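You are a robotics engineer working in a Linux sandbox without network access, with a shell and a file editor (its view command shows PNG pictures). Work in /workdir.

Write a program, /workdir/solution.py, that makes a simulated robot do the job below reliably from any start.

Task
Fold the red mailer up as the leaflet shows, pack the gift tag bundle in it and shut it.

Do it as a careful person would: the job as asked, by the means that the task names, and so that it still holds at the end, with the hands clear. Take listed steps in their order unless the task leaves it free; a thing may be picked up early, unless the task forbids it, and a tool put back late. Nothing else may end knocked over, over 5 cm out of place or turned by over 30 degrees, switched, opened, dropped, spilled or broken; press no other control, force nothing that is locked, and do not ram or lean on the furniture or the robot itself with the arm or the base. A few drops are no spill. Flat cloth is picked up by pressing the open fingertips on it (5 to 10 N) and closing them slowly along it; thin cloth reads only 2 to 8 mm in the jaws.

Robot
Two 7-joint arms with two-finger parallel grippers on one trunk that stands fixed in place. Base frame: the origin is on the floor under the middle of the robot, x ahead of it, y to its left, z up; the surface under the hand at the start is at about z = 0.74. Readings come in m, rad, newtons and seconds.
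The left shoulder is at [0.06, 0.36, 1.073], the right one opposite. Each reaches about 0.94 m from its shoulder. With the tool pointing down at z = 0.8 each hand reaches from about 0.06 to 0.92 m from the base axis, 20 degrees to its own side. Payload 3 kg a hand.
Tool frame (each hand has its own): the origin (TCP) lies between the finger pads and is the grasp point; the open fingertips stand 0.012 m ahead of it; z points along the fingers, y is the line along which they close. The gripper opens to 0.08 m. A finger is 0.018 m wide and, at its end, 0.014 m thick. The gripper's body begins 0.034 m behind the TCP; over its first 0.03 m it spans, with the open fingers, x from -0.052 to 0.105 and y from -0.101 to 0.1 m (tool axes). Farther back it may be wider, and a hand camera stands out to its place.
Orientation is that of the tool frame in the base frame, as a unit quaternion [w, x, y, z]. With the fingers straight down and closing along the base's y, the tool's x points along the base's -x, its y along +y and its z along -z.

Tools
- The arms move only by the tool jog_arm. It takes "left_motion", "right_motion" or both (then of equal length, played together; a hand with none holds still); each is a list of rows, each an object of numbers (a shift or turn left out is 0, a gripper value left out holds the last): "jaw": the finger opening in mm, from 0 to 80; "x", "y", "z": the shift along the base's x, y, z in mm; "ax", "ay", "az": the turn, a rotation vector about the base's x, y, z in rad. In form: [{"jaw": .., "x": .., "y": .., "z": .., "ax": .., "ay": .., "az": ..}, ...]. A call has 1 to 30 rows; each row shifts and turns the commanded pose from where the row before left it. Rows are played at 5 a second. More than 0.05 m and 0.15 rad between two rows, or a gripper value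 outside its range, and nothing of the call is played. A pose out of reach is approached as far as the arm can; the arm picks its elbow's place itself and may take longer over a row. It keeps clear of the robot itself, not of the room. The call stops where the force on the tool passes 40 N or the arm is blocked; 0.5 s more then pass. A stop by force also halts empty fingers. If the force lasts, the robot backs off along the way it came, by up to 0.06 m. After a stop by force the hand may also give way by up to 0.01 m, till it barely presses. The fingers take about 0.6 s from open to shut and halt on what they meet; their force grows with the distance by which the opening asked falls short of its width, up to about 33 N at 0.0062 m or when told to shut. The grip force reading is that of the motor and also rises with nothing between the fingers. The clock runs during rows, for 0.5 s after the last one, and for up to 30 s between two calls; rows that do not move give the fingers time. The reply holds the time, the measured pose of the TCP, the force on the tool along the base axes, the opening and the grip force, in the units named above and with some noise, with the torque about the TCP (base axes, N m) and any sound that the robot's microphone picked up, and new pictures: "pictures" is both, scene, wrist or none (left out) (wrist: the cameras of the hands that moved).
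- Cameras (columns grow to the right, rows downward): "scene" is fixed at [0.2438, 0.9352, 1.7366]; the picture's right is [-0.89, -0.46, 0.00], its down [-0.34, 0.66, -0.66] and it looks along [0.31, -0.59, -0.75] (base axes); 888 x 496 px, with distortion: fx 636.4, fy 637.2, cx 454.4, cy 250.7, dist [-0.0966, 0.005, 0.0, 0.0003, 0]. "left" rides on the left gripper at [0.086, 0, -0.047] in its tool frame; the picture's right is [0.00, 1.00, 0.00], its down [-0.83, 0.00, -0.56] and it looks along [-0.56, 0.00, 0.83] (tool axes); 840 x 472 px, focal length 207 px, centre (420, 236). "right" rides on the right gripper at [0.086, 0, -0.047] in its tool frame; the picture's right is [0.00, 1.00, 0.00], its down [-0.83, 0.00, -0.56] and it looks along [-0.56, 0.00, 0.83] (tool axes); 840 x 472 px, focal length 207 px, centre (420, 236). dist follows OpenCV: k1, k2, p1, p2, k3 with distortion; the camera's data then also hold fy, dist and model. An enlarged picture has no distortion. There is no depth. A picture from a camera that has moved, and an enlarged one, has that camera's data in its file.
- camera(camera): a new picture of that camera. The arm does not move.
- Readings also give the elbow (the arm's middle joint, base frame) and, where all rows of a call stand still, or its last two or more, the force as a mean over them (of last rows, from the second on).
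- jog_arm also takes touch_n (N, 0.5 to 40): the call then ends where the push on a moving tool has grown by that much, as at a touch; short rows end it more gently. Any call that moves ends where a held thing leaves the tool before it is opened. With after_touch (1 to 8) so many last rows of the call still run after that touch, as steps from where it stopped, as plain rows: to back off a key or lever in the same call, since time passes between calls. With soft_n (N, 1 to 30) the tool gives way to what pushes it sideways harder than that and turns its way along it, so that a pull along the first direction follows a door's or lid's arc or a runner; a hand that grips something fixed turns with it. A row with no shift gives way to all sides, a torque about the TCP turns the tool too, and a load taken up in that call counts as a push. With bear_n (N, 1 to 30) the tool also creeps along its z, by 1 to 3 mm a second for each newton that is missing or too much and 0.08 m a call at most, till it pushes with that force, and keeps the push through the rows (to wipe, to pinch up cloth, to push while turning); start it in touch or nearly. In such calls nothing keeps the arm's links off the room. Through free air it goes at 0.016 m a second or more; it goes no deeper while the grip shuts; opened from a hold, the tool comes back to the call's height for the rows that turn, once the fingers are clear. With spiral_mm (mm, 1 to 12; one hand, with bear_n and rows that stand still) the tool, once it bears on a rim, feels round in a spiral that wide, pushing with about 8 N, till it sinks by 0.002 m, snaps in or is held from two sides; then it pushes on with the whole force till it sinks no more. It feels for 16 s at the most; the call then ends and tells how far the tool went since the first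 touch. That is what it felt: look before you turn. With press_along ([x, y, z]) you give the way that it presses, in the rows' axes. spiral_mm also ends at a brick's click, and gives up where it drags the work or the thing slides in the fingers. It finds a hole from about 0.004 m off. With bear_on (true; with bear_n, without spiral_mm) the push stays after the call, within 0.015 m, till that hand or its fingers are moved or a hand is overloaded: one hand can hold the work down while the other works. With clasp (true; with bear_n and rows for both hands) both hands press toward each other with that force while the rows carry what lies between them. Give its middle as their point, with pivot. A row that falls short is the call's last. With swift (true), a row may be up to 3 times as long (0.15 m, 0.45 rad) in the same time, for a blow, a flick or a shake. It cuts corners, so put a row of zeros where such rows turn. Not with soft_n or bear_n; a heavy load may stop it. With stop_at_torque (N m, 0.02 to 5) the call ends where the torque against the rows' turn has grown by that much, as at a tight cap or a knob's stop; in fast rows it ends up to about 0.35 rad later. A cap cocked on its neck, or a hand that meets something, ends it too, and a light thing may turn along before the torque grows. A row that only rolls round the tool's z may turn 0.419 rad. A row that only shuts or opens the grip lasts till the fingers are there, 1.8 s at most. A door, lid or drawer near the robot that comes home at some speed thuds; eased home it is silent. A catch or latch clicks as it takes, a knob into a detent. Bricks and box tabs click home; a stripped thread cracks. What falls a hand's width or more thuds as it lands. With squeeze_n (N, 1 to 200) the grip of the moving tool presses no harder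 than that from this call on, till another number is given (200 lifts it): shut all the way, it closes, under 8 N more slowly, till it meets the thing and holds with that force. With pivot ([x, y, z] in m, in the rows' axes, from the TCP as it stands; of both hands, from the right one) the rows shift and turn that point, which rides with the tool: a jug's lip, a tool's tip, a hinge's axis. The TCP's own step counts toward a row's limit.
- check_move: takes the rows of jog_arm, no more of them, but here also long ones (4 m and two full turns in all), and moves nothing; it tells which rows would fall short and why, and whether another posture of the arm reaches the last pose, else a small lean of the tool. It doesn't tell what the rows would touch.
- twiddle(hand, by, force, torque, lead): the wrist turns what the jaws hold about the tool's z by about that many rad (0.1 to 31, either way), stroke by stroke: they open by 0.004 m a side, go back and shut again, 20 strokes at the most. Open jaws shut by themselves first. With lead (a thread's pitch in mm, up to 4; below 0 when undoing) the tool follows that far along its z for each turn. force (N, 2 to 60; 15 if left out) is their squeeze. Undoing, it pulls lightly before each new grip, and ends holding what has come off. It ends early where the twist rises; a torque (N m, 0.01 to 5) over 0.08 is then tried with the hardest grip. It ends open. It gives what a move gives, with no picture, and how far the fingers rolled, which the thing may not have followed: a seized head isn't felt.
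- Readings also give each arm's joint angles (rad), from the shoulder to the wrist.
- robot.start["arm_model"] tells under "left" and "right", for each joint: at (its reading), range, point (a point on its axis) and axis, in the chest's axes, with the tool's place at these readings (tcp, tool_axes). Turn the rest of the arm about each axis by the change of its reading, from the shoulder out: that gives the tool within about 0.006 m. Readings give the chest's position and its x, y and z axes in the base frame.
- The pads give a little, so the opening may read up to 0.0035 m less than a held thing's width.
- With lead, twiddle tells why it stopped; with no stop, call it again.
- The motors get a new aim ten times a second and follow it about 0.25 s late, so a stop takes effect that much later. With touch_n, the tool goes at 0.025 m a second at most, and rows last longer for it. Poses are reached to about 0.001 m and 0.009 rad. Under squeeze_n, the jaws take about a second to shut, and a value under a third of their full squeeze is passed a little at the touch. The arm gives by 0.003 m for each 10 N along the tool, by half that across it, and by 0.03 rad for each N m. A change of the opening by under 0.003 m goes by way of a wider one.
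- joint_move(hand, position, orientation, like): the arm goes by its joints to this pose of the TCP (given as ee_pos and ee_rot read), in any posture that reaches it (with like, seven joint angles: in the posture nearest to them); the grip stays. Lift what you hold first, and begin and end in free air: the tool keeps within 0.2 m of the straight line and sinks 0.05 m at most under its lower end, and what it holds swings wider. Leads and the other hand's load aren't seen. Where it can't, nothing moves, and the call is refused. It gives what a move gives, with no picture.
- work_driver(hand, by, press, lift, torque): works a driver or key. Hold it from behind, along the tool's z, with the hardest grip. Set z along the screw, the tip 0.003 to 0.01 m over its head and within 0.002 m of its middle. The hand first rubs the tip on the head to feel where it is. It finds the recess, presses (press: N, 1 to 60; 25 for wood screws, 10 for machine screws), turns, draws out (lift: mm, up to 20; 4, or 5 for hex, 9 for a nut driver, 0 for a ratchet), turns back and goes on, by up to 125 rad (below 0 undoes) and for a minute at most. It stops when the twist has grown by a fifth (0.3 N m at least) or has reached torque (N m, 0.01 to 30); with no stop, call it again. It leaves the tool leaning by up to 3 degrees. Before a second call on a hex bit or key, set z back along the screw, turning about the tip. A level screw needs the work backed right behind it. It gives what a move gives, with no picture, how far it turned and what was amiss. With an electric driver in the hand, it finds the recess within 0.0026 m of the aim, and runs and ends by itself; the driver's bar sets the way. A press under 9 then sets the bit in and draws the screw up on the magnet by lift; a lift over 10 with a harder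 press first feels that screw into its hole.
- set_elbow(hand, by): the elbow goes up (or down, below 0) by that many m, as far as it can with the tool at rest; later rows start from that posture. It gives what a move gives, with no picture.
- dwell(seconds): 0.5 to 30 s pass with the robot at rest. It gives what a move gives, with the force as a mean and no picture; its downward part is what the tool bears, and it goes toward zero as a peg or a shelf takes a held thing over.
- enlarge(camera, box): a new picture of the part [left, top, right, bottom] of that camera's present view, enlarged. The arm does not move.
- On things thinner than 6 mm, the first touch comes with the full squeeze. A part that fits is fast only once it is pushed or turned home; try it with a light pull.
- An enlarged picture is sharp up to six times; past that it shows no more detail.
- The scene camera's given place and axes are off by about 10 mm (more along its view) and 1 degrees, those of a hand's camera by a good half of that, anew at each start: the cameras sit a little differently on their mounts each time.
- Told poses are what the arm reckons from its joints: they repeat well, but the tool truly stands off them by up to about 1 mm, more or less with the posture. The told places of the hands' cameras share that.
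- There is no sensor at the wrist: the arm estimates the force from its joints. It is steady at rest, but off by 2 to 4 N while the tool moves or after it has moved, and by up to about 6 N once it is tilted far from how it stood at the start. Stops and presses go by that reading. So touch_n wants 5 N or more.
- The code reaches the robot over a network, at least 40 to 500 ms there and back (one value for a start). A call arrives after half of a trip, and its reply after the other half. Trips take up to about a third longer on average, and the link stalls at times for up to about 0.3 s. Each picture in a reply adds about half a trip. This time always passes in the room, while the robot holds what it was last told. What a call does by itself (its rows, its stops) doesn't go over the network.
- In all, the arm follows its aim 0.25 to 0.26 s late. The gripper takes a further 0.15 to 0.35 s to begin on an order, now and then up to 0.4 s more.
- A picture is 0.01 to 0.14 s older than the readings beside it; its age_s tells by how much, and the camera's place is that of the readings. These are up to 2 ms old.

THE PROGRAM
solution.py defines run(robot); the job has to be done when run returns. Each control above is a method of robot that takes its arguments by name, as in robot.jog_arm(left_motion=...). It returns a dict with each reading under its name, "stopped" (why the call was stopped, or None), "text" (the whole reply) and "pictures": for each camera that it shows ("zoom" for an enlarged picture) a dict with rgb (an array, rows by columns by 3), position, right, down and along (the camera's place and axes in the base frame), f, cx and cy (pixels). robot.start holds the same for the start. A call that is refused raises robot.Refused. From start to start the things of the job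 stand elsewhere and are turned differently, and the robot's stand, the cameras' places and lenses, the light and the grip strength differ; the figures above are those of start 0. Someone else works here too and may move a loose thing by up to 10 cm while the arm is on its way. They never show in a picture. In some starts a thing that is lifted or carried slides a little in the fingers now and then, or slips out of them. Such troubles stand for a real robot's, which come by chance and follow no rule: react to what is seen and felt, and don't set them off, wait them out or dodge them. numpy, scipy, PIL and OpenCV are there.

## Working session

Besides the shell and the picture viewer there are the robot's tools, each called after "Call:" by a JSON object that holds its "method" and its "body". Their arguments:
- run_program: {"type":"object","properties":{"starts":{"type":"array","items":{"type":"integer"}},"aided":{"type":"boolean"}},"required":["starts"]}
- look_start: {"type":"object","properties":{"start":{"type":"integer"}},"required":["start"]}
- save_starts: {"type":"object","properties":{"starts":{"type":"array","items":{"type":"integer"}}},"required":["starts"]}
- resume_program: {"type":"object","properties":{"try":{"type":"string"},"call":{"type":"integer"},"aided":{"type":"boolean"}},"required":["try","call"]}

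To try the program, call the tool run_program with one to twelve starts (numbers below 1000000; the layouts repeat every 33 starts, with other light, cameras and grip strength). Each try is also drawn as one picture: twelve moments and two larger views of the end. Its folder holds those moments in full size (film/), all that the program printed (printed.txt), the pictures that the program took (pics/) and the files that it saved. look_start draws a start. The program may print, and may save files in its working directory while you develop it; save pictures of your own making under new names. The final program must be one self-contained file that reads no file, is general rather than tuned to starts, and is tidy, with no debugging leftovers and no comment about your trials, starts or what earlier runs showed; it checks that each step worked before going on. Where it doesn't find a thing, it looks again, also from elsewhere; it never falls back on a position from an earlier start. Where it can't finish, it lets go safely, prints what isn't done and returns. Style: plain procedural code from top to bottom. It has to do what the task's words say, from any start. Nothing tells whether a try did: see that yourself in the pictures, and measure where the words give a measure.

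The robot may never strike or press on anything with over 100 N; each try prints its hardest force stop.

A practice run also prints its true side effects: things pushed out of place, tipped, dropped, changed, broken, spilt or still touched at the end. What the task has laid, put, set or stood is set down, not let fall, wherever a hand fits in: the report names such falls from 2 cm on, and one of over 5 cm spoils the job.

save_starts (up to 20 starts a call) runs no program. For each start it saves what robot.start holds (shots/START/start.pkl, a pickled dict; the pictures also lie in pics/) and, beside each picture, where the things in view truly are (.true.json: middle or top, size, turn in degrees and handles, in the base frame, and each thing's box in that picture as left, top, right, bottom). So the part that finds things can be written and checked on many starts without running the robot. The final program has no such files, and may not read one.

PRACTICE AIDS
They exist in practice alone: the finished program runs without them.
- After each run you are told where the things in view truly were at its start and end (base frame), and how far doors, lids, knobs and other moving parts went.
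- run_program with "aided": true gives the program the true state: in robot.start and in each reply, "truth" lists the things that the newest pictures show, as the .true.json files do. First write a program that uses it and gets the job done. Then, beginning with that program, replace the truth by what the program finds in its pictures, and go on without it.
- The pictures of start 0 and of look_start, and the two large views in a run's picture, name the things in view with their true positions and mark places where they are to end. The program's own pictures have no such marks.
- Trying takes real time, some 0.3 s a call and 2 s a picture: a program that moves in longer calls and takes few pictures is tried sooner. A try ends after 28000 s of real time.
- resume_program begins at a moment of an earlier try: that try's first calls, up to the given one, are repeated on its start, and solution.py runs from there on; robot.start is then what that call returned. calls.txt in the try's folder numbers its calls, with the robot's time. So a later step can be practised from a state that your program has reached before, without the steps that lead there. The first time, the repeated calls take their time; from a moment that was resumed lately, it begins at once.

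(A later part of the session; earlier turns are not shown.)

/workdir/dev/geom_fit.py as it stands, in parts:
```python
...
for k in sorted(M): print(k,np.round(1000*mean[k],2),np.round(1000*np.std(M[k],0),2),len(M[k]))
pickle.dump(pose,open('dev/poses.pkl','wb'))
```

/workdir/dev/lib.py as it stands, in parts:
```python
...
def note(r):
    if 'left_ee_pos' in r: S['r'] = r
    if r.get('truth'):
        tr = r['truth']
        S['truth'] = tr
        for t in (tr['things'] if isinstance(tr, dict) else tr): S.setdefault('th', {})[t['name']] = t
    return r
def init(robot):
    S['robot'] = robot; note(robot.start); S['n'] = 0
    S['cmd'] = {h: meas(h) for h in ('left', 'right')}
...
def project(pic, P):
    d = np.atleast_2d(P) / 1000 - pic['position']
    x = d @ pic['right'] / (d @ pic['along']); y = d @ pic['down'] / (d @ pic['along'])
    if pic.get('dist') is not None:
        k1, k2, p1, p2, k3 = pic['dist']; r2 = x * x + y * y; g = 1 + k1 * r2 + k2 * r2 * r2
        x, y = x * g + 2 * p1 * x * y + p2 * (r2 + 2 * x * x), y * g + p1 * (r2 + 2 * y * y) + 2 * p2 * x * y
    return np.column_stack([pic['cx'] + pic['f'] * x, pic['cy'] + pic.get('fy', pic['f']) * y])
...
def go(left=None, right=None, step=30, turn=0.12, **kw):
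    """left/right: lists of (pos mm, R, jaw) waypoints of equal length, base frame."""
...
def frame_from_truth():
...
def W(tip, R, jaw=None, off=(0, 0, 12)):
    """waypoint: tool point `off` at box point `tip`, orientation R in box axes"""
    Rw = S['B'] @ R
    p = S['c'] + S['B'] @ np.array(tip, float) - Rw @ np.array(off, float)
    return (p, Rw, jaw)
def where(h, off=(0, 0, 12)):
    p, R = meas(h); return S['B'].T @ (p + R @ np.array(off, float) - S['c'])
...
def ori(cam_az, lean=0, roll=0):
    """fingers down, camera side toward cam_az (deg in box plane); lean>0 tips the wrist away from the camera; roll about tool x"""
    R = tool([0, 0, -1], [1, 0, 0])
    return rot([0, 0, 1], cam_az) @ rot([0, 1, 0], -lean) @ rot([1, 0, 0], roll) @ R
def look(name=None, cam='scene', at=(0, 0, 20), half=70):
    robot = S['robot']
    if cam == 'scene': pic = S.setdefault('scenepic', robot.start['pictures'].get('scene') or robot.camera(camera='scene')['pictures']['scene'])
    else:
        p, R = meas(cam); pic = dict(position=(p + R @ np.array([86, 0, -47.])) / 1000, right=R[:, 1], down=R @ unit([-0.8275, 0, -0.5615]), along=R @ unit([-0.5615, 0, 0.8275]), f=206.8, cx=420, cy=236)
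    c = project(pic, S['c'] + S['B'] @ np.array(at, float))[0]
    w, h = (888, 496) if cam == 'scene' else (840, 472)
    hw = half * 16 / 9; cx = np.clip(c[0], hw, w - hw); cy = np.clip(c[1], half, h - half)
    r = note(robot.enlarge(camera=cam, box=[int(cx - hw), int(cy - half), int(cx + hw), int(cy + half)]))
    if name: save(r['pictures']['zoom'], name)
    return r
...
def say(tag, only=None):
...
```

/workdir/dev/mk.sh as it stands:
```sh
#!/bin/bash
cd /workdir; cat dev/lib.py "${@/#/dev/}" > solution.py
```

View /tmp/m.png

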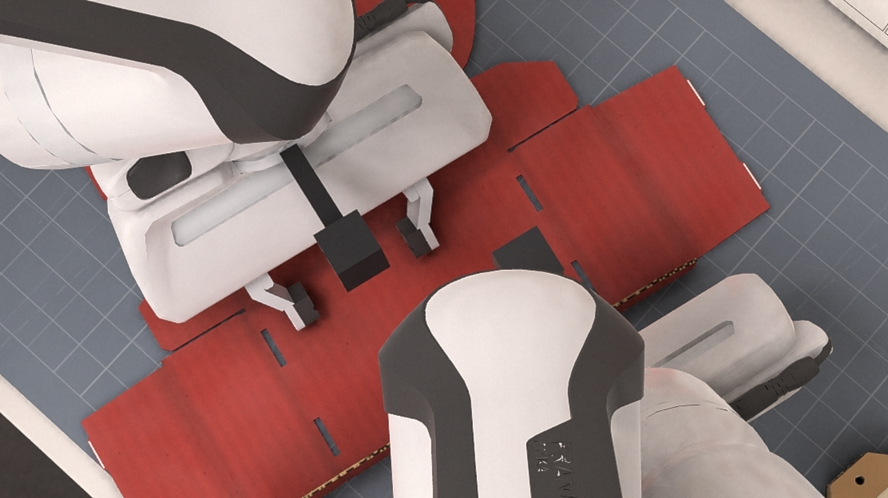

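```bash
cd /workdir; cat > dev/e8.py <<'E'
def run(robot):
    init(robot); frame_from_truth()
    e=(9,0,12); RR=ori(90,35)
    def on(a,r=38):
        t=np.radians(a); return W([43,-53.5-r*np.cos(t)-0.8*np.sin(t),max(12,0.8+r*np.sin(t)-0.8*np.cos(t))],RR,0,e)
    go(right=[on(b) for b in (75,60)],step=10); say('released')
    go(right=[on(b) for b in np.arange(70,131,10)],step=10); say('push130')
    note(robot.dwell(seconds=15))
    go(right=[on(b) for b in np.arange(120,59,-10)],step=10); say('released')
    note(robot.dwell(seconds=3)); say('later')
    go(right=[on(b) for b in np.arange(70,141,10)],step=10); say('push140')
    go(right=[on(145)],step=10); say('push145')
    go(right=[on(150)],step=10); say('push150')
    look('at150','left',(60,-40,10),60)
    go(right=[on(155)],step=10); say('push155')
    go(right=[on(160)],step=10); say('push160')
    go(right=[on(b) for b in np.arange(140,59,-10)],step=10); say('released')
E
dev/mk.sh e8.py; cat > /tmp/r.py <<'E'
import json,numpy as np,cv2,pickle
pose=pickle.load(open('dev/poses.pkl','rb'))
c,a=pose[0]
z=json.load(open('runs/003_start0/pics/008_zoom.json')); im=cv2.imread('runs/003_start0/pics/008_zoom.png')
s=3.5
U,V=np.meshgrid(np.arange(-200,200,1/s),np.arange(265,-115,-1/s))
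P=np.stack([c[0]+(U*np.cos(a)-V*np.sin(a))/1000,c[1]+(U*np.sin(a)+V*np.cos(a))/1000,0*U+0.7416],-1)-z['position']
d=P@z['along']
o=cv2.remap(im,(z['cx']+z['f']*(P@z['right'])/d-.5).astype('f4'),(z['cy']+z['f']*(P@z['down'])/d-.5).astype('f4'),cv2.INTER_CUBIC)
o=cv2.convertScaleAbs(o,alpha=1.6)
for x in range(-200,201,20):
    cv2.line(o,(int((x+200)*s),0),(int((x+200)*s),o.shape[0]),(200,255,200),1); cv2.putText(o,str(x),(int((x+200)*s)+1,12),0,0.4,(255,255,255),1)
for y in range(-100,261,20):
    cv2.line(o,(0,int((265-y)*s)),(o.shape[1],int((265-y)*s)),(200,255,200),1); cv2.putText(o,str(y),(1,int((265-y)*s)-2),0,0.4,(255,255,255),1)
cv2.imwrite('/tmp/m.png',o)
E
python3 /tmp/r.py
```

```text
(no output)
```

Call:
{"method": "resume_program", "body": {"try": "runs/011_start15", "call": 32, "aided": true}}

```text
start 15: the program ran to its end; ended at 94 s after 12 calls; force stops 0; side effects: tag mailer is still touched; picture: runs/012_start15/film.png
truly, at the start (base frame, m): red mailer middle [0.595, 0.052, 0.741], turned -17.0 degrees; gift tag bundle middle [0.664, -0.204, 0.751], turned 82.0 degrees; red mailer inside top [0.596, 0.056, 0.742], turned -17.0 degrees; red mailer lid middle [0.64, 0.201, 0.741], turned to -0.0 degrees (shut 90.0, open 0.0); red mailer back wall middle [0.618, 0.127, 0.741], turned to -0.0 degrees (shut 90.0, open 0.0); red mailer left lid wing middle [0.549, 0.231, 0.741], turned to 0.0 degrees (shut 90.0, open 0.0); red mailer left back ear middle [0.515, 0.156, 0.741], turned to 0.0 degrees (shut 90.0, open 0.0); red mailer tuck flap middle [0.662, 0.272, 0.741], turned to -0.0 degrees (shut 90.0, open 0.0); red mailer right lid wing middle [0.733, 0.175, 0.741], turned to 0.0 degrees (shut 90.0, open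 0.0); red mailer right back ear middle [0.719, 0.094, 0.741], turned to 0.0 degrees (shut 90.0, open 0.0); red mailer left outer wall middle [0.489, 0.084, 0.741], turned to -0.0 degrees (shut 90.0, open 0.0); red mailer left wall top middle [0.463, 0.092, 0.741], turned to 0.0 degrees (shut 90.0, open 0.0); red mailer left inner wall middle [0.437, 0.1, 0.741], turned to 0.0 degrees (shut 90.0, open 0.0); red mailer right outer wall middle [0.701, 0.02, 0.741], turned to -0.0 degrees (shut 90.0, open 0.0); red mailer front wall middle [0.572, -0.023, 0.741], turned to 0.0 degrees (shut 90.0, open 0.0); red mailer right wall top middle [0.727, 0.012, 0.741], turned to 0.0 degrees (shut 90.0, open 0.0)
truly, at the end (base frame, m): red mailer middle [0.589, 0.058, 0.741], turned -17.0 degrees; gift tag bundle middle [0.664, -0.204, 0.751], turned 82.0 degrees; red mailer inside top [0.591, 0.062, 0.742], turned -17.0 degrees; red mailer back wall middle [0.612, 0.134, 0.741], turned to 0.0 degrees (shut 90.0, open 0.0); red mailer front wall middle [0.573, 0.005, 0.766], turned to 85.1 degrees (shut 90.0, open 0.0); red mailer right front ear middle [0.673, -0.03, 0.764], turned to -13.8 degrees (shut 90.0, open 0.0); red mailer left back ear middle [0.51, 0.163, 0.741], turned to 0.0 degrees (shut 90.0, open 0.0); red mailer left outer wall middle [0.483, 0.09, 0.741], turned to 0.0 degrees (shut 90.0, open 0.0); red mailer right outer wall middle [0.696, 0.026, 0.741], turned to 0.0 degrees (shut 90.0, open 0.0); red mailer lid middle [0.634, 0.208, 0.741], turned to -0.0 degrees (shut 90.0, open 0.0); red mailer left wall top middle [0.457, 0.098, 0.741], turned to -0.0 degrees (shut 90.0, open 0.0); red mailer left front ear middle [0.47, 0.03, 0.764], turned to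 -13.8 degrees (shut 90.0, open 0.0); red mailer right back ear middle [0.714, 0.101, 0.741], turned to 0.0 degrees (shut 90.0, open 0.0); red mailer right wall top middle [0.722, 0.019, 0.741], turned to -0.0 degrees (shut 90.0, open 0.0); red mailer left inner wall middle [0.431, 0.106, 0.741], turned to -0.0 degrees (shut 90.0, open 0.0); red mailer right inner wall middle [0.748, 0.011, 0.741], turned to -0.0 degrees (shut 90.0, open 0.0)
truly, parts that move: red mailer lid turns from 90 (shut) to 0 (open) degrees: -0 at the start, -0.1 to -0 on the way, -0 at the end; red mailer back wall turns from 90 (shut) to 0 (open) degrees: -0 at the start, -0 to 0.2 on the way, 0 at the end; red mailer left lid wing turns from 90 (shut) to 0 (open) degrees: 0 at the start, 0 to 0 on the way, 0 at the end; red mailer left back ear turns from 90 (shut) to 0 (open) degrees: 0 at the start, 0 to 0 on the way, 0 at the end; red mailer tuck flap turns from 90 (shut) to 0 (open) degrees: -0 at the start, -0 to -0 on the way, -0 at the end; red mailer right lid wing turns from 90 (shut) to 0 (open) degrees: 0 at the start, 0 to 0 on the way, -0 at the end; red mailer right back ear turns from 90 (shut) to 0 (open) degrees: 0 at the start, 0 to 0 on the way, 0 at the end; red mailer left outer wall turns from 90 (shut) to 0 (open) degrees: -0 at the start, -0 to 0.2 on the way, 0 at the end
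```

```bash
cd /workdir; d=$(ls -d runs/* | tail -1); cat $d/log.txt | cut -c1-200; cat runs/011_start15/calls.txt | tail -5
```

```text
frame [589.  58. 740.] -17.08
released t=61 L [-21.0 31.4 8.0] [-0.2 0.9 15.3] R [42.9 -79.9 28.5] [0.3 -1.4 -1.4] | fwa=73 [0.0 0.0 1.0] y-17 t0
push130 t=63 L [-21.0 31.4 8.0] [-0.4 0.2 15.3] R [43.3 -36.5 25.8] [-0.2 -4.0 -1.8] | fwa=131 [0.0 0.0 1.0] y-17 t0
released t=81 L [-21.1 31.5 8.1] [-0.3 0.5 15.4] R [43.2 -79.7 28.3] [-0.6 -0.6 -0.9] | fwa=73 [0.0 0.0 1.0] y-17 t0
later t=85 L [-21.1 31.5 8.1] [-0.1 0.5 15.4] R [42.9 -80.0 28.6] [-1.0 -1.8 -0.9] | fwa=73 [0.0 0.0 1.0] y-17 t0
push140 t=87 L [-21.1 31.5 8.1] [0.4 0.3 16.1] R [42.8 -32.5 21.4] [-0.8 -5.7 0.8] | fwa=140 lfe=-3 rfe=-3 [0.0 0.0 1.0] y-17 t0
push145 t=88 L [-21.0 31.5 8.0] [0.8 0.2 15.9] R [42.9 -30.8 19.4] [-1.1 -7.4 2.3] | fwa=144 lfe=-10 rfe=-10 [0.0 0.0 1.0] y-17 t0
push150 t=89 L [-21.1 31.6 8.0] [1.1 0.4 14.7] R [43.1 -29.6 18.4] [-2.1 -9.4 6.3] | fwa=146 lfe=-16 rfe=-16 [0.0 0.0 1.0] y-17 t0
push155 t=90 L [-21.0 31.7 8.0] [1.2 0.2 14.5] R [43.0 -29.1 17.3] [-3.7 -12.2 11.3] | fwa=148 lfe=-22 rfe=-22 [0.0 0.0 1.0] y-17 t0
push160 t=91 L [-21.0 31.8 8.0] [1.5 0.2 14.3] R [43.4 -28.2 16.5] [-5.8 -13.4 15.1] | fwa=152 lfe=-30 rfe=-30 [0.0 0.0 1.0] y-17 t0
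released t=93 L [-20.9 31.8 8.0] [0.1 0.0 15.2] R [43.1 -80.4 28.6] [-0.4 -0.8 -1.8] | fwa=85 lfe=-14 rfe=-14 [0.0 0.0 1.0] y-17 t0
30 52.7 s jog_arm
31 54.5 s jog_arm
32 60.2 s dwell
33 60.4 s camera
34 60.6 s enlarge
```

View /tmp/m.png

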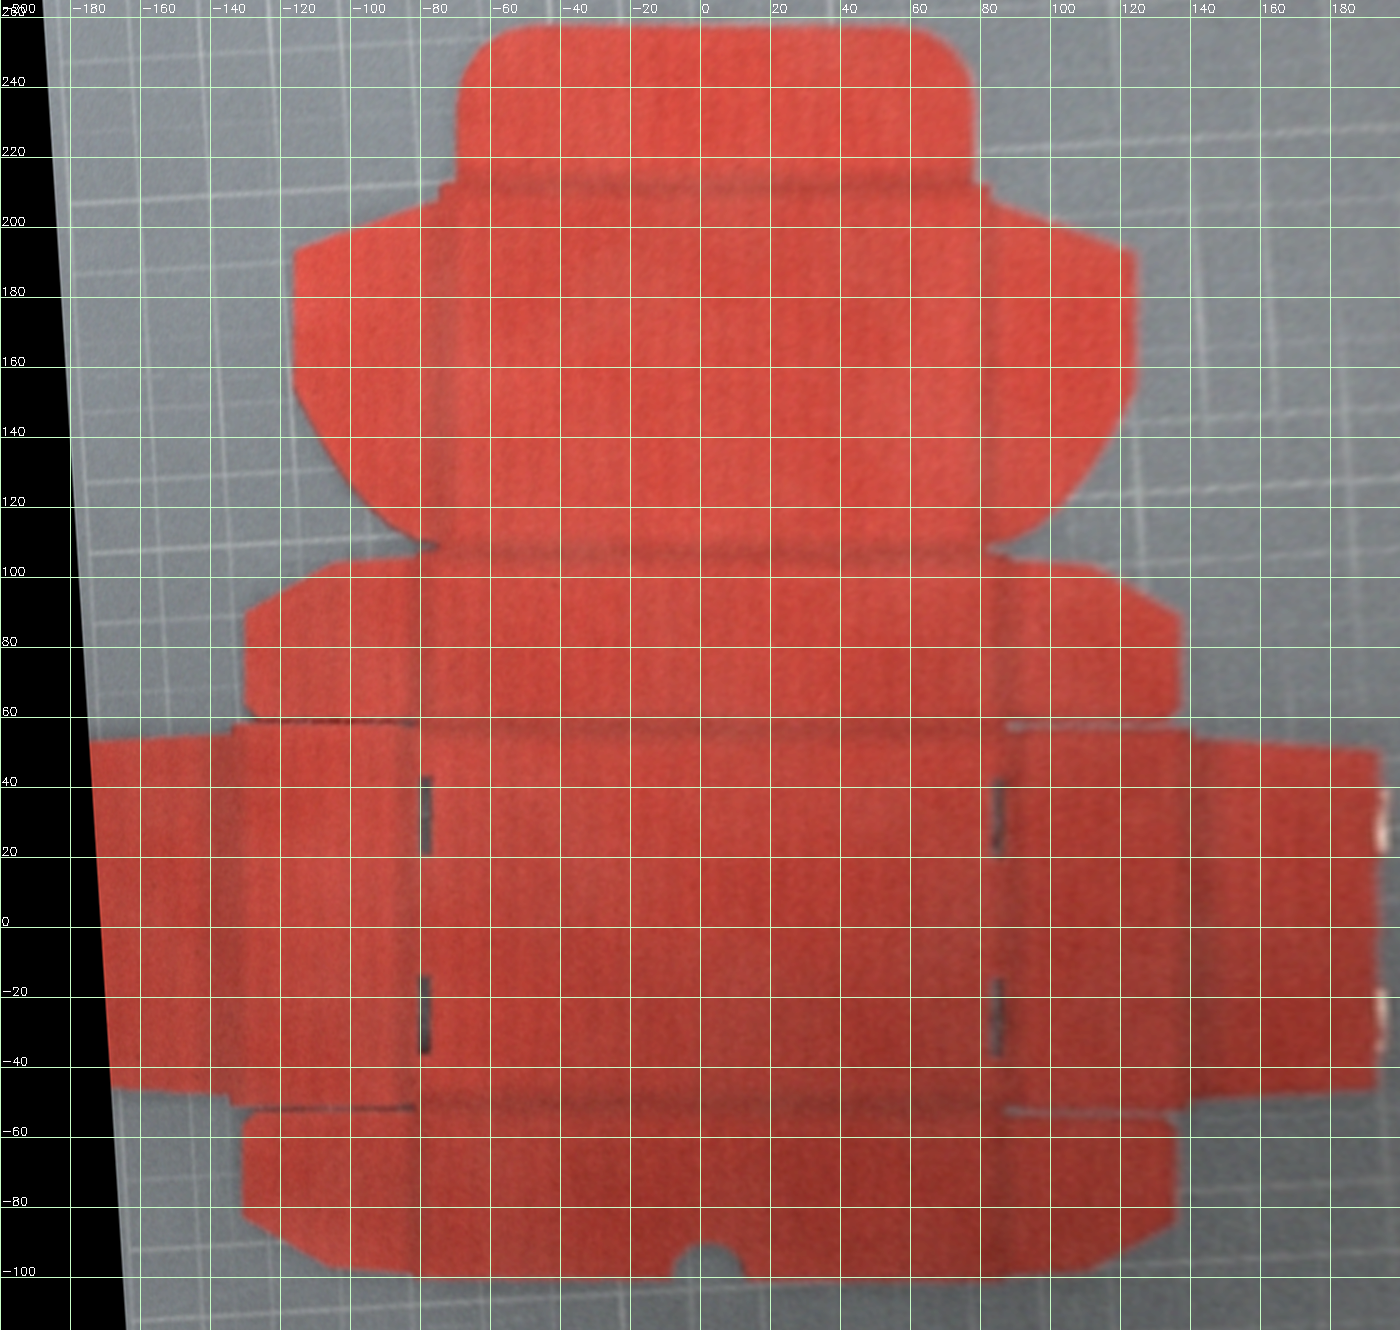

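```bash
cd /workdir; cat > dev/vis.py <<'E'
import numpy as np, cv2, pickle
def project(pic, P):
    d = P / 1000 - pic['position']; w = d @ pic['along']
    x = d @ pic['right'] / w; y = d @ pic['down'] / w
    if pic.get('dist') is not None:
        k1, k2, p1, p2, k3 = pic['dist']; r2 = x * x + y * y; g = 1 + k1 * r2 + k2 * r2 * r2
        x, y = x * g + 2 * p1 * x * y + p2 * (r2 + 2 * x * x), y * g + p1 * (r2 + 2 * y * y) + 2 * p2 * x * y
    bad = w < 0.01
    return np.stack([np.where(bad, -1e4, pic['cx'] + pic['f'] * x), np.where(bad, -1e4, pic['cy'] + pic.get('fy', pic['f']) * y)], -1)
def top(pic, x0=300, x1=1150, y0=-600, y1=650, s=2.0, z=741):
    Y, X = np.meshgrid(np.arange(y1, y0, -s), np.arange(x1, x0, -s))
    uv = project(pic, np.stack([X, Y, 0 * X + z], -1)).astype('f4') - 0.5
    return cv2.remap(pic['rgb'], uv[..., 0], uv[..., 1], cv2.INTER_LINEAR)
E
cat > /tmp/t.py <<'E'
import sys; sys.path.insert(0,'dev')
from vis import *
ims=[]
for s in [0,1,2,8,11,18,20,21,32]:
    st=pickle.load(open(f'shots/{s}/start.pkl','rb'))
    im=top(st['pictures']['scene']).copy()
    for x in range(400,1101,100): cv2.line(im,(0,(1150-x)//2),(625,(1150-x)//2),(255,255,0),1); cv2.putText(im,str(x),(0,(1150-x)//2),0,0.4,(255,0,255),1)
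    for y in range(-500,601,100): cv2.line(im,((650-y)//2,0),((650-y)//2,425),(255,255,0),1); cv2.putText(im,str(y),((650-y)//2,420),0,0.4,(255,0,255),1)
    cv2.putText(im,str(s),(40,20),0,0.7,(0,255,0),2); ims.append(im)
cv2.imwrite('/tmp/m.png',np.vstack([np.hstack(ims[i:i+3]) for i in (0,3,6)])[...,::-1])
E
python3 /tmp/t.py
```

```text
(no output)
```

View /tmp/m.png

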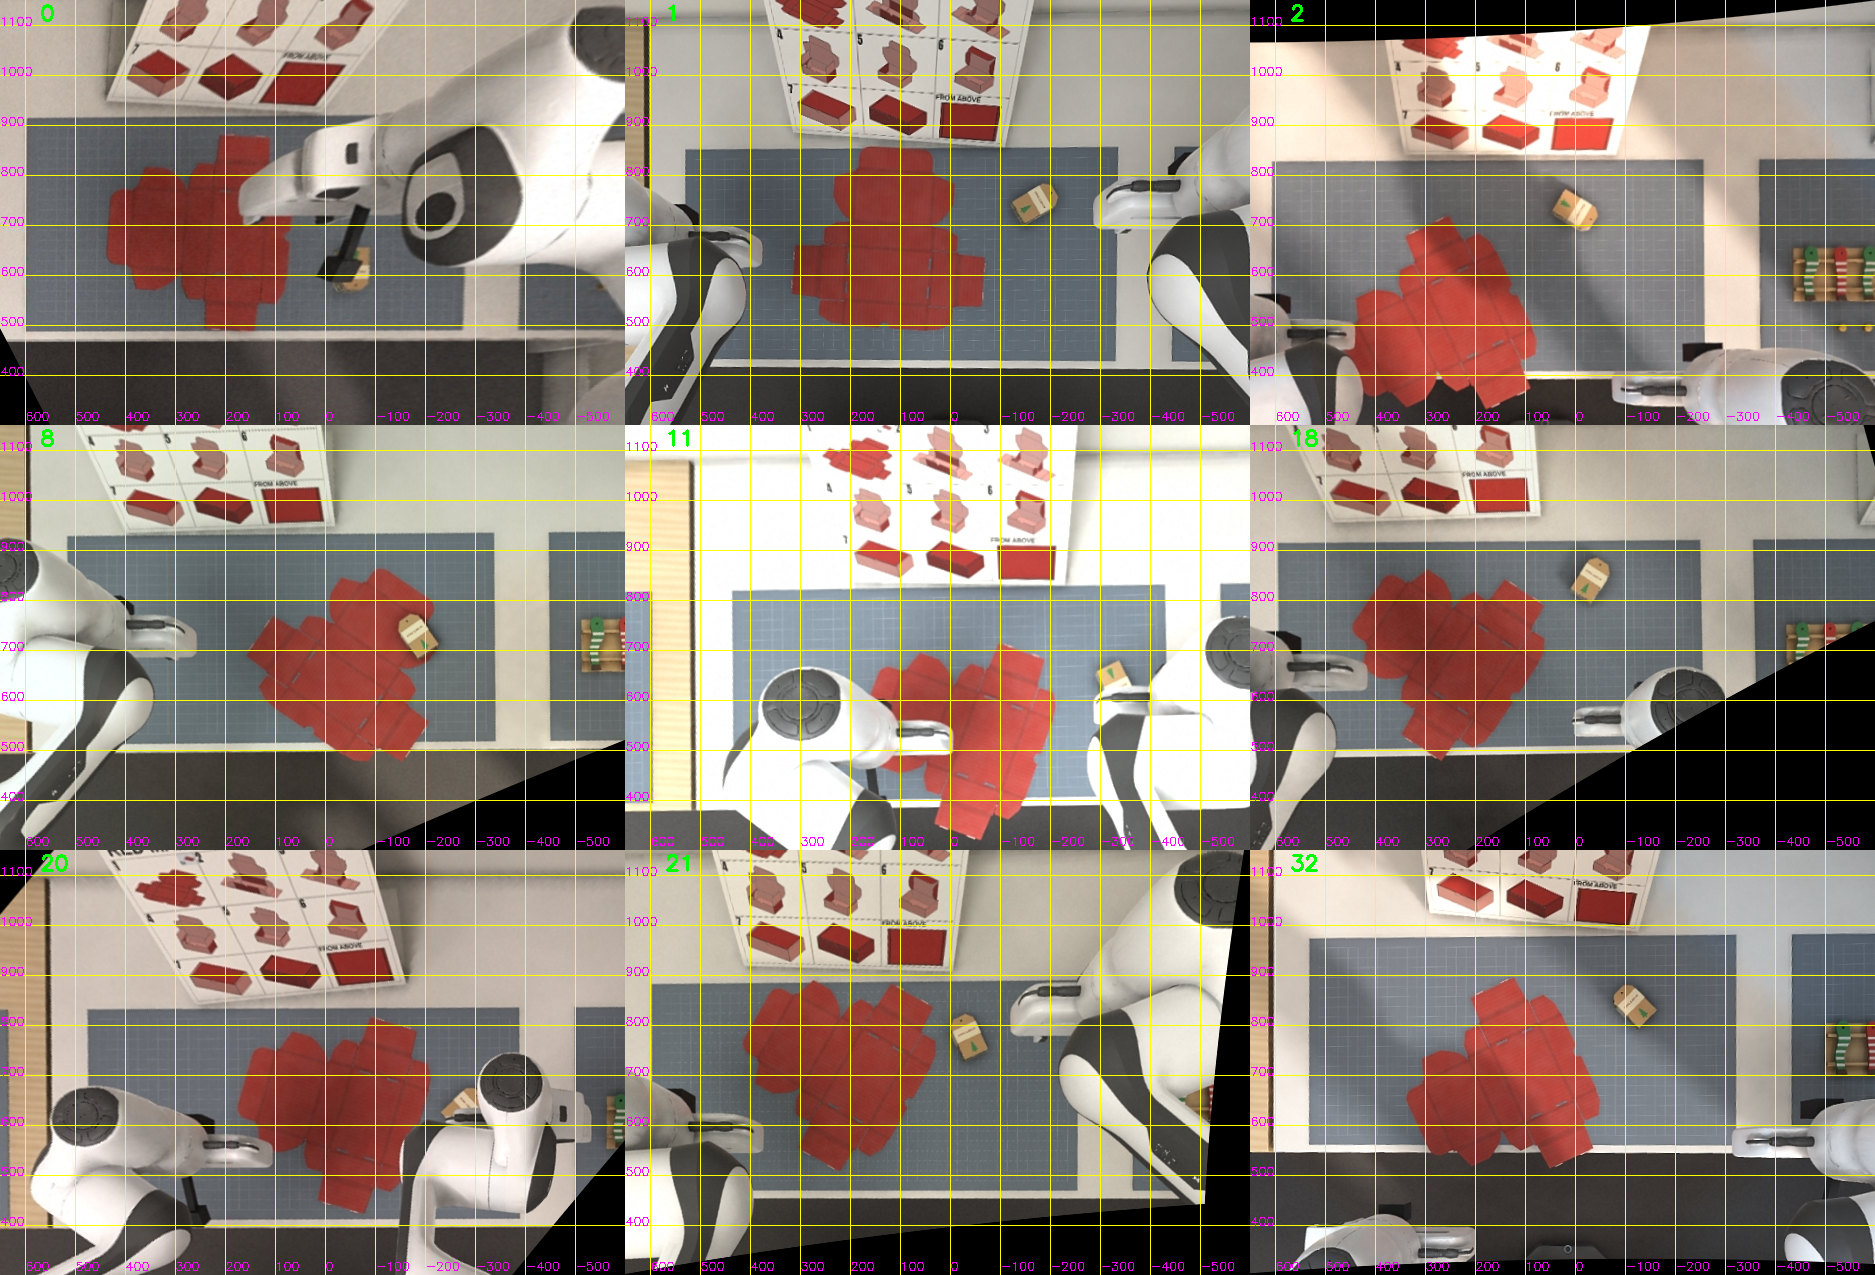

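```bash
cd /workdir; ls; ls dev; cat dev/lib.py; cat dev/mk.sh; ls runs | tail -20
```

```text
dev
pics
runs
shots
solution.py
start0
e1.py
e2.py
e3.py
e4.py
e5.py
e6.py
e7.py
e8.py
geom_fit.py
kin.py
lib.py
mk.sh
mont.py
poses.pkl
vis.py
import numpy as np, time, json, pickle
from PIL import Image
from scipy.spatial.transform import Rotation as Rot
np.set_printoptions(precision=2, suppress=True, linewidth=200)
S = {}
_print = print
def print(*a):
    with open('log.txt', 'a') as f: _print(*a, file=f)
def q2R(q): return Rot.from_quat([q[1], q[2], q[3], q[0]]).as_matrix()
def R2q(R):
    q = Rot.from_matrix(R).as_quat(); return [q[3], q[0], q[1], q[2]]
def unit(v):
    v = np.array(v, float); return v / np.linalg.norm(v)
def rot(axis, deg): return Rot.from_rotvec(unit(axis) * np.radians(deg)).as_matrix()
def tool(z, x):
    z = unit(z); x = np.array(x, float); x = unit(x - z * (x @ z))
    return np.column_stack([x, np.cross(z, x), z])
def note(r):
    if 'left_ee_pos' in r: S['r'] = r
    if r.get('truth'):
        tr = r['truth']
        S['truth'] = tr
        for t in (tr['things'] if isinstance(tr, dict) else tr): S.setdefault('th', {})[t['name']] = t
    return r
def init(robot):
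    S['robot'] = robot; note(robot.start); S['n'] = 0
    S['cmd'] = {h: meas(h) for h in ('left', 'right')}
def meas(h):
    r = S['r']; return np.array(r[h + '_ee_pos']) * 1000, q2R(r[h + '_ee_rot'])
def force(h): return np.array(S['r'][h + '_wrist_force'])
def save(pic, name):
    S['n'] += 1
    Image.fromarray(pic['rgb']).save('%02d_%s.png' % (S['n'], name))
def project(pic, P):
    d = np.atleast_2d(P) / 1000 - pic['position']
    x = d @ pic['right'] / (d @ pic['along']); y = d @ pic['down'] / (d @ pic['along'])
    if pic.get('dist') is not None:
        k1, k2, p1, p2, k3 = pic['dist']; r2 = x * x + y * y; g = 1 + k1 * r2 + k2 * r2 * r2
        x, y = x * g + 2 * p1 * x * y + p2 * (r2 + 2 * x * x), y * g + p1 * (r2 + 2 * y * y) + 2 * p2 * x * y
    return np.column_stack([pic['cx'] + pic['f'] * x, pic['cy'] + pic.get('fy', pic['f']) * y])
def rows_for(p0, R0, p1, R1, n, jaw=None):
    d = (p1 - p0) / n; a = Rot.from_matrix(R1 @ R0.T).as_rotvec() / n
    row = dict(x=d[0], y=d[1], z=d[2], ax=a[0], ay=a[1], az=a[2])
    if jaw is not None: row['jaw'] = jaw
    return [{k: float(v) for k, v in row.items()} for _ in range(n)]
def go(left=None, right=None, step=30, turn=0.12, **kw):
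    """left/right: lists of (pos mm, R, jaw) waypoints of equal length, base frame."""
    ways = {h: w for h, w in (('left', left), ('right', right)) if w}
    rows = {h: [] for h in ways}; at = {h: S['cmd'][h] for h in ways}
    for i in range(len(next(iter(ways.values())))):
        n = 1
        for h, w in ways.items():
            n = max(n, np.linalg.norm(w[i][0] - at[h][0]) / step, Rot.from_matrix(w[i][1] @ at[h][1].T).magnitude() / turn)
        n = int(np.ceil(n - 1e-6))
        for h, w in ways.items():
            rows[h] += rows_for(*at[h], np.array(w[i][0], float), w[i][1], n, w[i][2] if len(w[i]) > 2 else None)
            at[h] = (np.array(w[i][0], float), w[i][1])
    N = len(next(iter(rows.values())))
    for k in range(0, N, 30):
        r = note(S['robot'].jog_arm(**{h + '_motion': rows[h][k:k + 30] for h in ways}, **kw))
        if r['stopped']:
            print('STOPPED', r['stopped'])
            for h in ways: S['cmd'][h] = meas(h)
            return r
    for h in ways: S['cmd'][h] = at[h]
    return r
def box_frame():
    th = S['th']; m = th['red mailer']
    return np.array([m['centre'][0] * 1000, m['centre'][1] * 1000, 740.]), rot([0, 0, 1], m['yaw'])
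def angles():
    tr = S['truth']; tr = tr['things'] if isinstance(tr, dict) else tr
    return ' '.join('%s=%.0f' % (''.join(w[0] if w != 'wing' and w != 'wall' else w[:2] for w in t['name'].split()[2:]), t['now']) for t in tr if 'now' in t)
MODEL = {'': (0, 0), 'back wall:pivot': (0, 53.5), 'front wall:pivot': (0, -53.5), 'left outer wall:pivot': (-85.85, 0), 'right outer wall:pivot': (85.85, 0)}
def set_frame(c, yaw):
    S['c'] = np.array([c[0], c[1], 740.]); S['B'] = rot([0, 0, 1], yaw)
def frame_from_truth():
    tr = S['truth']; th = {t['name']: t for t in tr}
    A, Bp = [], []
    for k, p in MODEL.items():
        n = ('red mailer ' + k.split(':')[0]).strip()
        if n in th: A.append(p); Bp.append(np.array(th[n]['pivot' if k else 'centre'][:2]) * 1000)
    if len(A) < 3: print('frame: too few', len(A)); return
    A = np.array(A, float); Bp = np.array(Bp); a0 = A - A.mean(0); b0 = Bp - Bp.mean(0)
    a = np.degrees(np.arctan2((a0[:, 0] * b0[:, 1] - a0[:, 1] * b0[:, 0]).sum(), (a0 * b0).sum()))
    set_frame(Bp.mean(0) - rot([0, 0, 1], a)[:2, :2] @ A.mean(0), a)
    print('frame', S['c'], round(a, 2))
def W(tip, R, jaw=None, off=(0, 0, 12)):
    """waypoint: tool point `off` at box point `tip`, orientation R in box axes"""
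    Rw = S['B'] @ R
    p = S['c'] + S['B'] @ np.array(tip, float) - Rw @ np.array(off, float)
    return (p, Rw, jaw)
def where(h, off=(0, 0, 12)):
    p, R = meas(h); return S['B'].T @ (p + R @ np.array(off, float) - S['c'])
def fbox(h): return S['B'].T @ force(h)
def ori(cam_az, lean=0, roll=0):
    """fingers down, camera side toward cam_az (deg in box plane); lean>0 tips the wrist away from the camera; roll about tool x"""
    R = tool([0, 0, -1], [1, 0, 0])
    return rot([0, 0, 1], cam_az) @ rot([0, 1, 0], -lean) @ rot([1, 0, 0], roll) @ R
def look(name=None, cam='scene', at=(0, 0, 20), half=70):
    robot = S['robot']
    if cam == 'scene': pic = S.setdefault('scenepic', robot.start['pictures'].get('scene') or robot.camera(camera='scene')['pictures']['scene'])
    else:
        p, R = meas(cam); pic = dict(position=(p + R @ np.array([86, 0, -47.])) / 1000, right=R[:, 1], down=R @ unit([-0.8275, 0, -0.5615]), along=R @ unit([-0.5615, 0, 0.8275]), f=206.8, cx=420, cy=236)
    c = project(pic, S['c'] + S['B'] @ np.array(at, float))[0]
    w, h = (888, 496) if cam == 'scene' else (840, 472)
    hw = half * 16 / 9; cx = np.clip(c[0], hw, w - hw); cy = np.clip(c[1], half, h - half)
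    r = note(robot.enlarge(camera=cam, box=[int(cx - hw), int(cy - half), int(cx + hw), int(cy + half)]))
    if name: save(r['pictures']['zoom'], name)
    return r
def f1(v): return '[' + ' '.join('%.1f' % x for x in v) + ']'
def say(tag, only=None):
    a = angles()
    if only: a = ' '.join(x for x in a.split() if x.split('=')[0] in only.split())
    else: a = ' '.join(sorted(x for x in a.split() if abs(float(x.split('=')[1])) > 0.5))
    m = [t for t in S['truth'] if t['name'] == 'red mailer']
    mm = (f1(S['B'].T @ (np.array(m[0]['centre']) * 1000 - S['c'])) + ' y%.0f t%.0f' % (m[0]['yaw'], m[0]['tilt'])) if m else ''
    print(tag, 't=%.0f' % S['r']['t'], 'L', f1(where('left')), f1(fbox('left')), 'R', f1(where('right')), f1(fbox('right')), '|', a, mm)
    for l in S['r']['text'].split('\n'):
        if 'sound' in l or 'click' in l or 'heard' in l: print('   ', l)
def ang(n): return [t['now'] for t in S['truth'] if t['name'] == 'red mailer ' + n][0]
def raw(h, rows, **kw):
    """rows: box-frame shifts"""
    out = []
    for d in rows:
        w = S['B'] @ np.array(d, float); out.append(dict(x=float(w[0]), y=float(w[1]), z=float(w[2])))
    if 'press_along' in kw: kw['press_along'] = [float(x) for x in S['B'] @ unit(kw['press_along'])]
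    r = note(S['robot'].jog_arm(**{h + '_motion': out}, **kw))
    if r['stopped']: print('STOPPED', r['stopped'])
    S['cmd'][h] = (meas(h)[0], S['cmd'][h][1])
    return r
#!/bin/bash
cd /workdir; cat dev/lib.py "${@/#/dev/}" > solution.py
003_start0
004_start27
005_start27
006_start27
007_start27
008_start27
009_start15
010_start15
011_start15
012_start15
```

```bash
cd /workdir; cat dev/kin.py; cat dev/vis.py; cat dev/e8.py; cat dev/mont.py
```

```text
import numpy as np, pickle
from scipy.spatial.transform import Rotation as Rot
from scipy.optimize import least_squares
from scipy.spatial import cKDTree, ConvexHull
AM = pickle.load(open('/workdir/shots/0/start.pkl','rb'))['arm_model']
CH = np.array([0,0,1073.])
def rod(a,t):
    K=np.array([[0,-a[2],a[1]],[a[2],0,-a[0]],[-a[1],a[0],0]]); return np.eye(3)+np.sin(t)*K+(1-np.cos(t))*K@K
def fk(h,q,full=False):
    m=AM[h]; R=np.eye(3); t=np.zeros(3); pts=[]; axs=[]
    for i in range(7):
        a=np.array(m['axis'][i]); a/=np.linalg.norm(a); p=np.array(m['point'][i])*1000
        pts.append(R@p+t+CH); axs.append(R@a)
        Ri=rod(a,q[i]-m['at'][i]); t=t+R@(p-Ri@p); R=R@Ri
    P=R@(np.array(m['tcp'])*1000)+t+CH; Rt=R@np.array(m['tool_axes']).T
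    return (P,Rt,np.array(pts),np.array(axs)) if full else (P,Rt)
LO=np.array(AM['left']['range'])[:,0]; HI=np.array(AM['left']['range'])[:,1]
def ik(h,p,R,q0=None,w3=1.0):
    """damped IK keeping j3 small; limits ignored, margin reported"""
    q=np.array([0.3,0.4,0.1,2.0,0,0.7,0.]) if q0 is None else np.array(q0,float)
    for it in range(100):
        P,Rt,pts,axs=fk(h,q,True)
        e=np.r_[(p-P)/300,Rot.from_matrix(R@Rt.T).as_rotvec()]
        J=np.vstack([np.cross(axs,P-pts).T/300,axs.T])
        Jp=J.T@np.linalg.inv(J@J.T+1e-4*np.eye(6))
        g=np.zeros(7); g[2]=-(q[2]-0.1)*0.5*w3
        g+=-2*np.clip(q-(HI-0.25),0,None)+2*np.clip(LO+0.25-q,0,None)
        dq=Jp@e+(np.eye(7)-np.linalg.pinv(J)@J)@g*0.5
        n=np.abs(dq).max(); q=q+dq*min(1,0.3/max(n,1e-9))
        if n<1e-4: break
    P,Rt=fk(h,q); err=np.linalg.norm(p-P)
    if q0 is None:
        if q[6]>HI[6]+0.28: q[6]-=2*np.pi
        if q[6]<LO[6]-0.28: q[6]+=2*np.pi
    return q,err,min((q-LO).min(),(HI-q).min())
def boxpts(x,y,z): return np.array([[a,b,c] for a in x for b in y for c in z],float)
def hand_parts(jaw):
    j=jaw/2; P={}
    for s,n in ((1,'f+'),(-1,'f-')):
        P[n]=np.vstack([boxpts((-9,9),(s*j,s*(j+13.5)),(12,)),boxpts((-10.5,10.5),(s*j,s*(j+25.5)),(-24,-35))])
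    P['body']=np.vstack([boxpts((-17,17),(-98,98),(-34.5,)),boxpts((-20,20),(-104,104),(-46,-110)),boxpts((-32,32),(-32,32),(-100,))])
    P['block']=boxpts((-53,-28),(-18,18),(-44,-87))
    P['cam']=np.array([[x,y,z] for x,z in ((74,-62),(94,-47),(114,-72),(94,-88)) for y in (-16,16)],float)
    P['stalk']=np.array([[x,y,z] for x,z in ((28,-90),(32,-102),(80,-69),(86,-81)) for y in (-7,7)],float)
    a=np.linspace(0,2*np.pi,12,endpoint=False)
    P['l7']=np.array([[46*np.cos(t),46*np.sin(t),z] for t in a for z in (-108,-160)])
    P['grip']=boxpts((-25,25),(-100,100),(-108,-135))
    P['l6']=np.array([[54*np.cos(t),54*np.sin(t),z] for t in a for z in (-155,-265)])
    return P
def hand_world(p,R,jaw): return {k:v@R.T+p for k,v in hand_parts(jaw).items()}
def gjk(A,B):
    """distance between convex point sets (0 when they overlap), Gilbert's iteration with simplex QP"""
    from scipy.optimize import nnls
    D=(A[:,None,:]-B[None,:,:]).reshape(-1,3)
    M=np.vstack([D.T,np.full(len(D),1e4)]); x,_=nnls(M,np.array([0,0,0,1e4]),maxiter=2000)
    return np.linalg.norm(D.T@x/x.sum())
def clearance(PA,PB,skip=()):
    best=(1e9,None)
    c=[]
    for a,A in PA.items():
        for b,B in PB.items():
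            if (a,b) in skip or a in skip or b in skip: continue
            gap=np.linalg.norm(np.maximum(0,np.maximum(A.min(0)-B.max(0),B.min(0)-A.max(0))))
            c.append((gap,a,b))
    for gap,a,b in sorted(c):
        if gap>=best[0]: break
        d=gjk(PA[a],PB[b])
        if d<best[0]: best=(d,(a,b))
    return best
if __name__=='__main__':
    print(fk('left',[0.264,0.799,0.159,1.798,0.829,0.532,1.162]))
    P,R=fk('left',[0.264,0.799,0.159,1.798,0.829,0.532,1.162]); print(ik('left',P,R))
    P,R=fk('right',[0.415,0.569,0.162,2.232,-0.251,0.358,0.841]); print(P,ik('right',P,R))
import numpy as np, cv2, pickle
def project(pic, P):
    d = P / 1000 - pic['position']; w = d @ pic['along']
    x = d @ pic['right'] / w; y = d @ pic['down'] / w
    if pic.get('dist') is not None:
        k1, k2, p1, p2, k3 = pic['dist']; r2 = x * x + y * y; g = 1 + k1 * r2 + k2 * r2 * r2
        x, y = x * g + 2 * p1 * x * y + p2 * (r2 + 2 * x * x), y * g + p1 * (r2 + 2 * y * y) + 2 * p2 * x * y
    bad = w < 0.01
    return np.stack([np.where(bad, -1e4, pic['cx'] + pic['f'] * x), np.where(bad, -1e4, pic['cy'] + pic.get('fy', pic['f']) * y)], -1)
def top(pic, x0=300, x1=1150, y0=-600, y1=650, s=2.0, z=741):
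    Y, X = np.meshgrid(np.arange(y1, y0, -s), np.arange(x1, x0, -s))
    uv = project(pic, np.stack([X, Y, 0 * X + z], -1)).astype('f4') - 0.5
    return cv2.remap(pic['rgb'], uv[..., 0], uv[..., 1], cv2.INTER_LINEAR)
def run(robot):
    init(robot); frame_from_truth()
    e=(9,0,12); RR=ori(90,35)
    def on(a,r=38):
        t=np.radians(a); return W([43,-53.5-r*np.cos(t)-0.8*np.sin(t),max(12,0.8+r*np.sin(t)-0.8*np.cos(t))],RR,0,e)
    go(right=[on(b) for b in (75,60)],step=10); say('released')
    go(right=[on(b) for b in np.arange(70,131,10)],step=10); say('push130')
    note(robot.dwell(seconds=15))
    go(right=[on(b) for b in np.arange(120,59,-10)],step=10); say('released')
    note(robot.dwell(seconds=3)); say('later')
    go(right=[on(b) for b in np.arange(70,141,10)],step=10); say('push140')
    go(right=[on(145)],step=10); say('push145')
    go(right=[on(150)],step=10); say('push150')
    look('at150','left',(60,-40,10),60)
    go(right=[on(155)],step=10); say('push155')
    go(right=[on(160)],step=10); say('push160')
    go(right=[on(b) for b in np.arange(140,59,-10)],step=10); say('released')
import sys,glob
from PIL import Image, ImageDraw
# usage: mont.py cols width files...
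cols=int(sys.argv[1]); w=int(sys.argv[2]); fs=sys.argv[3:]
ims=[Image.open(f).convert('RGB') for f in fs]
h=max(int(im.size[1]*w/im.size[0]) for im in ims)
W=Image.new('RGB',(w*cols,h*((len(ims)+cols-1)//cols)))
for i,(im,f) in enumerate(zip(ims,fs)):
    im=im.resize((w,int(im.size[1]*w/im.size[0])),Image.LANCZOS)
    d=ImageDraw.Draw(im); d.rectangle([0,0,7*len(f.split('/')[-1]),12],fill=(0,0,0)); d.text((2,0),f.split('/')[-1],fill=(255,255,0))
    W.paste(im,((i%cols)*w,(i//cols)*h))
W.save('/tmp/m.png')
```

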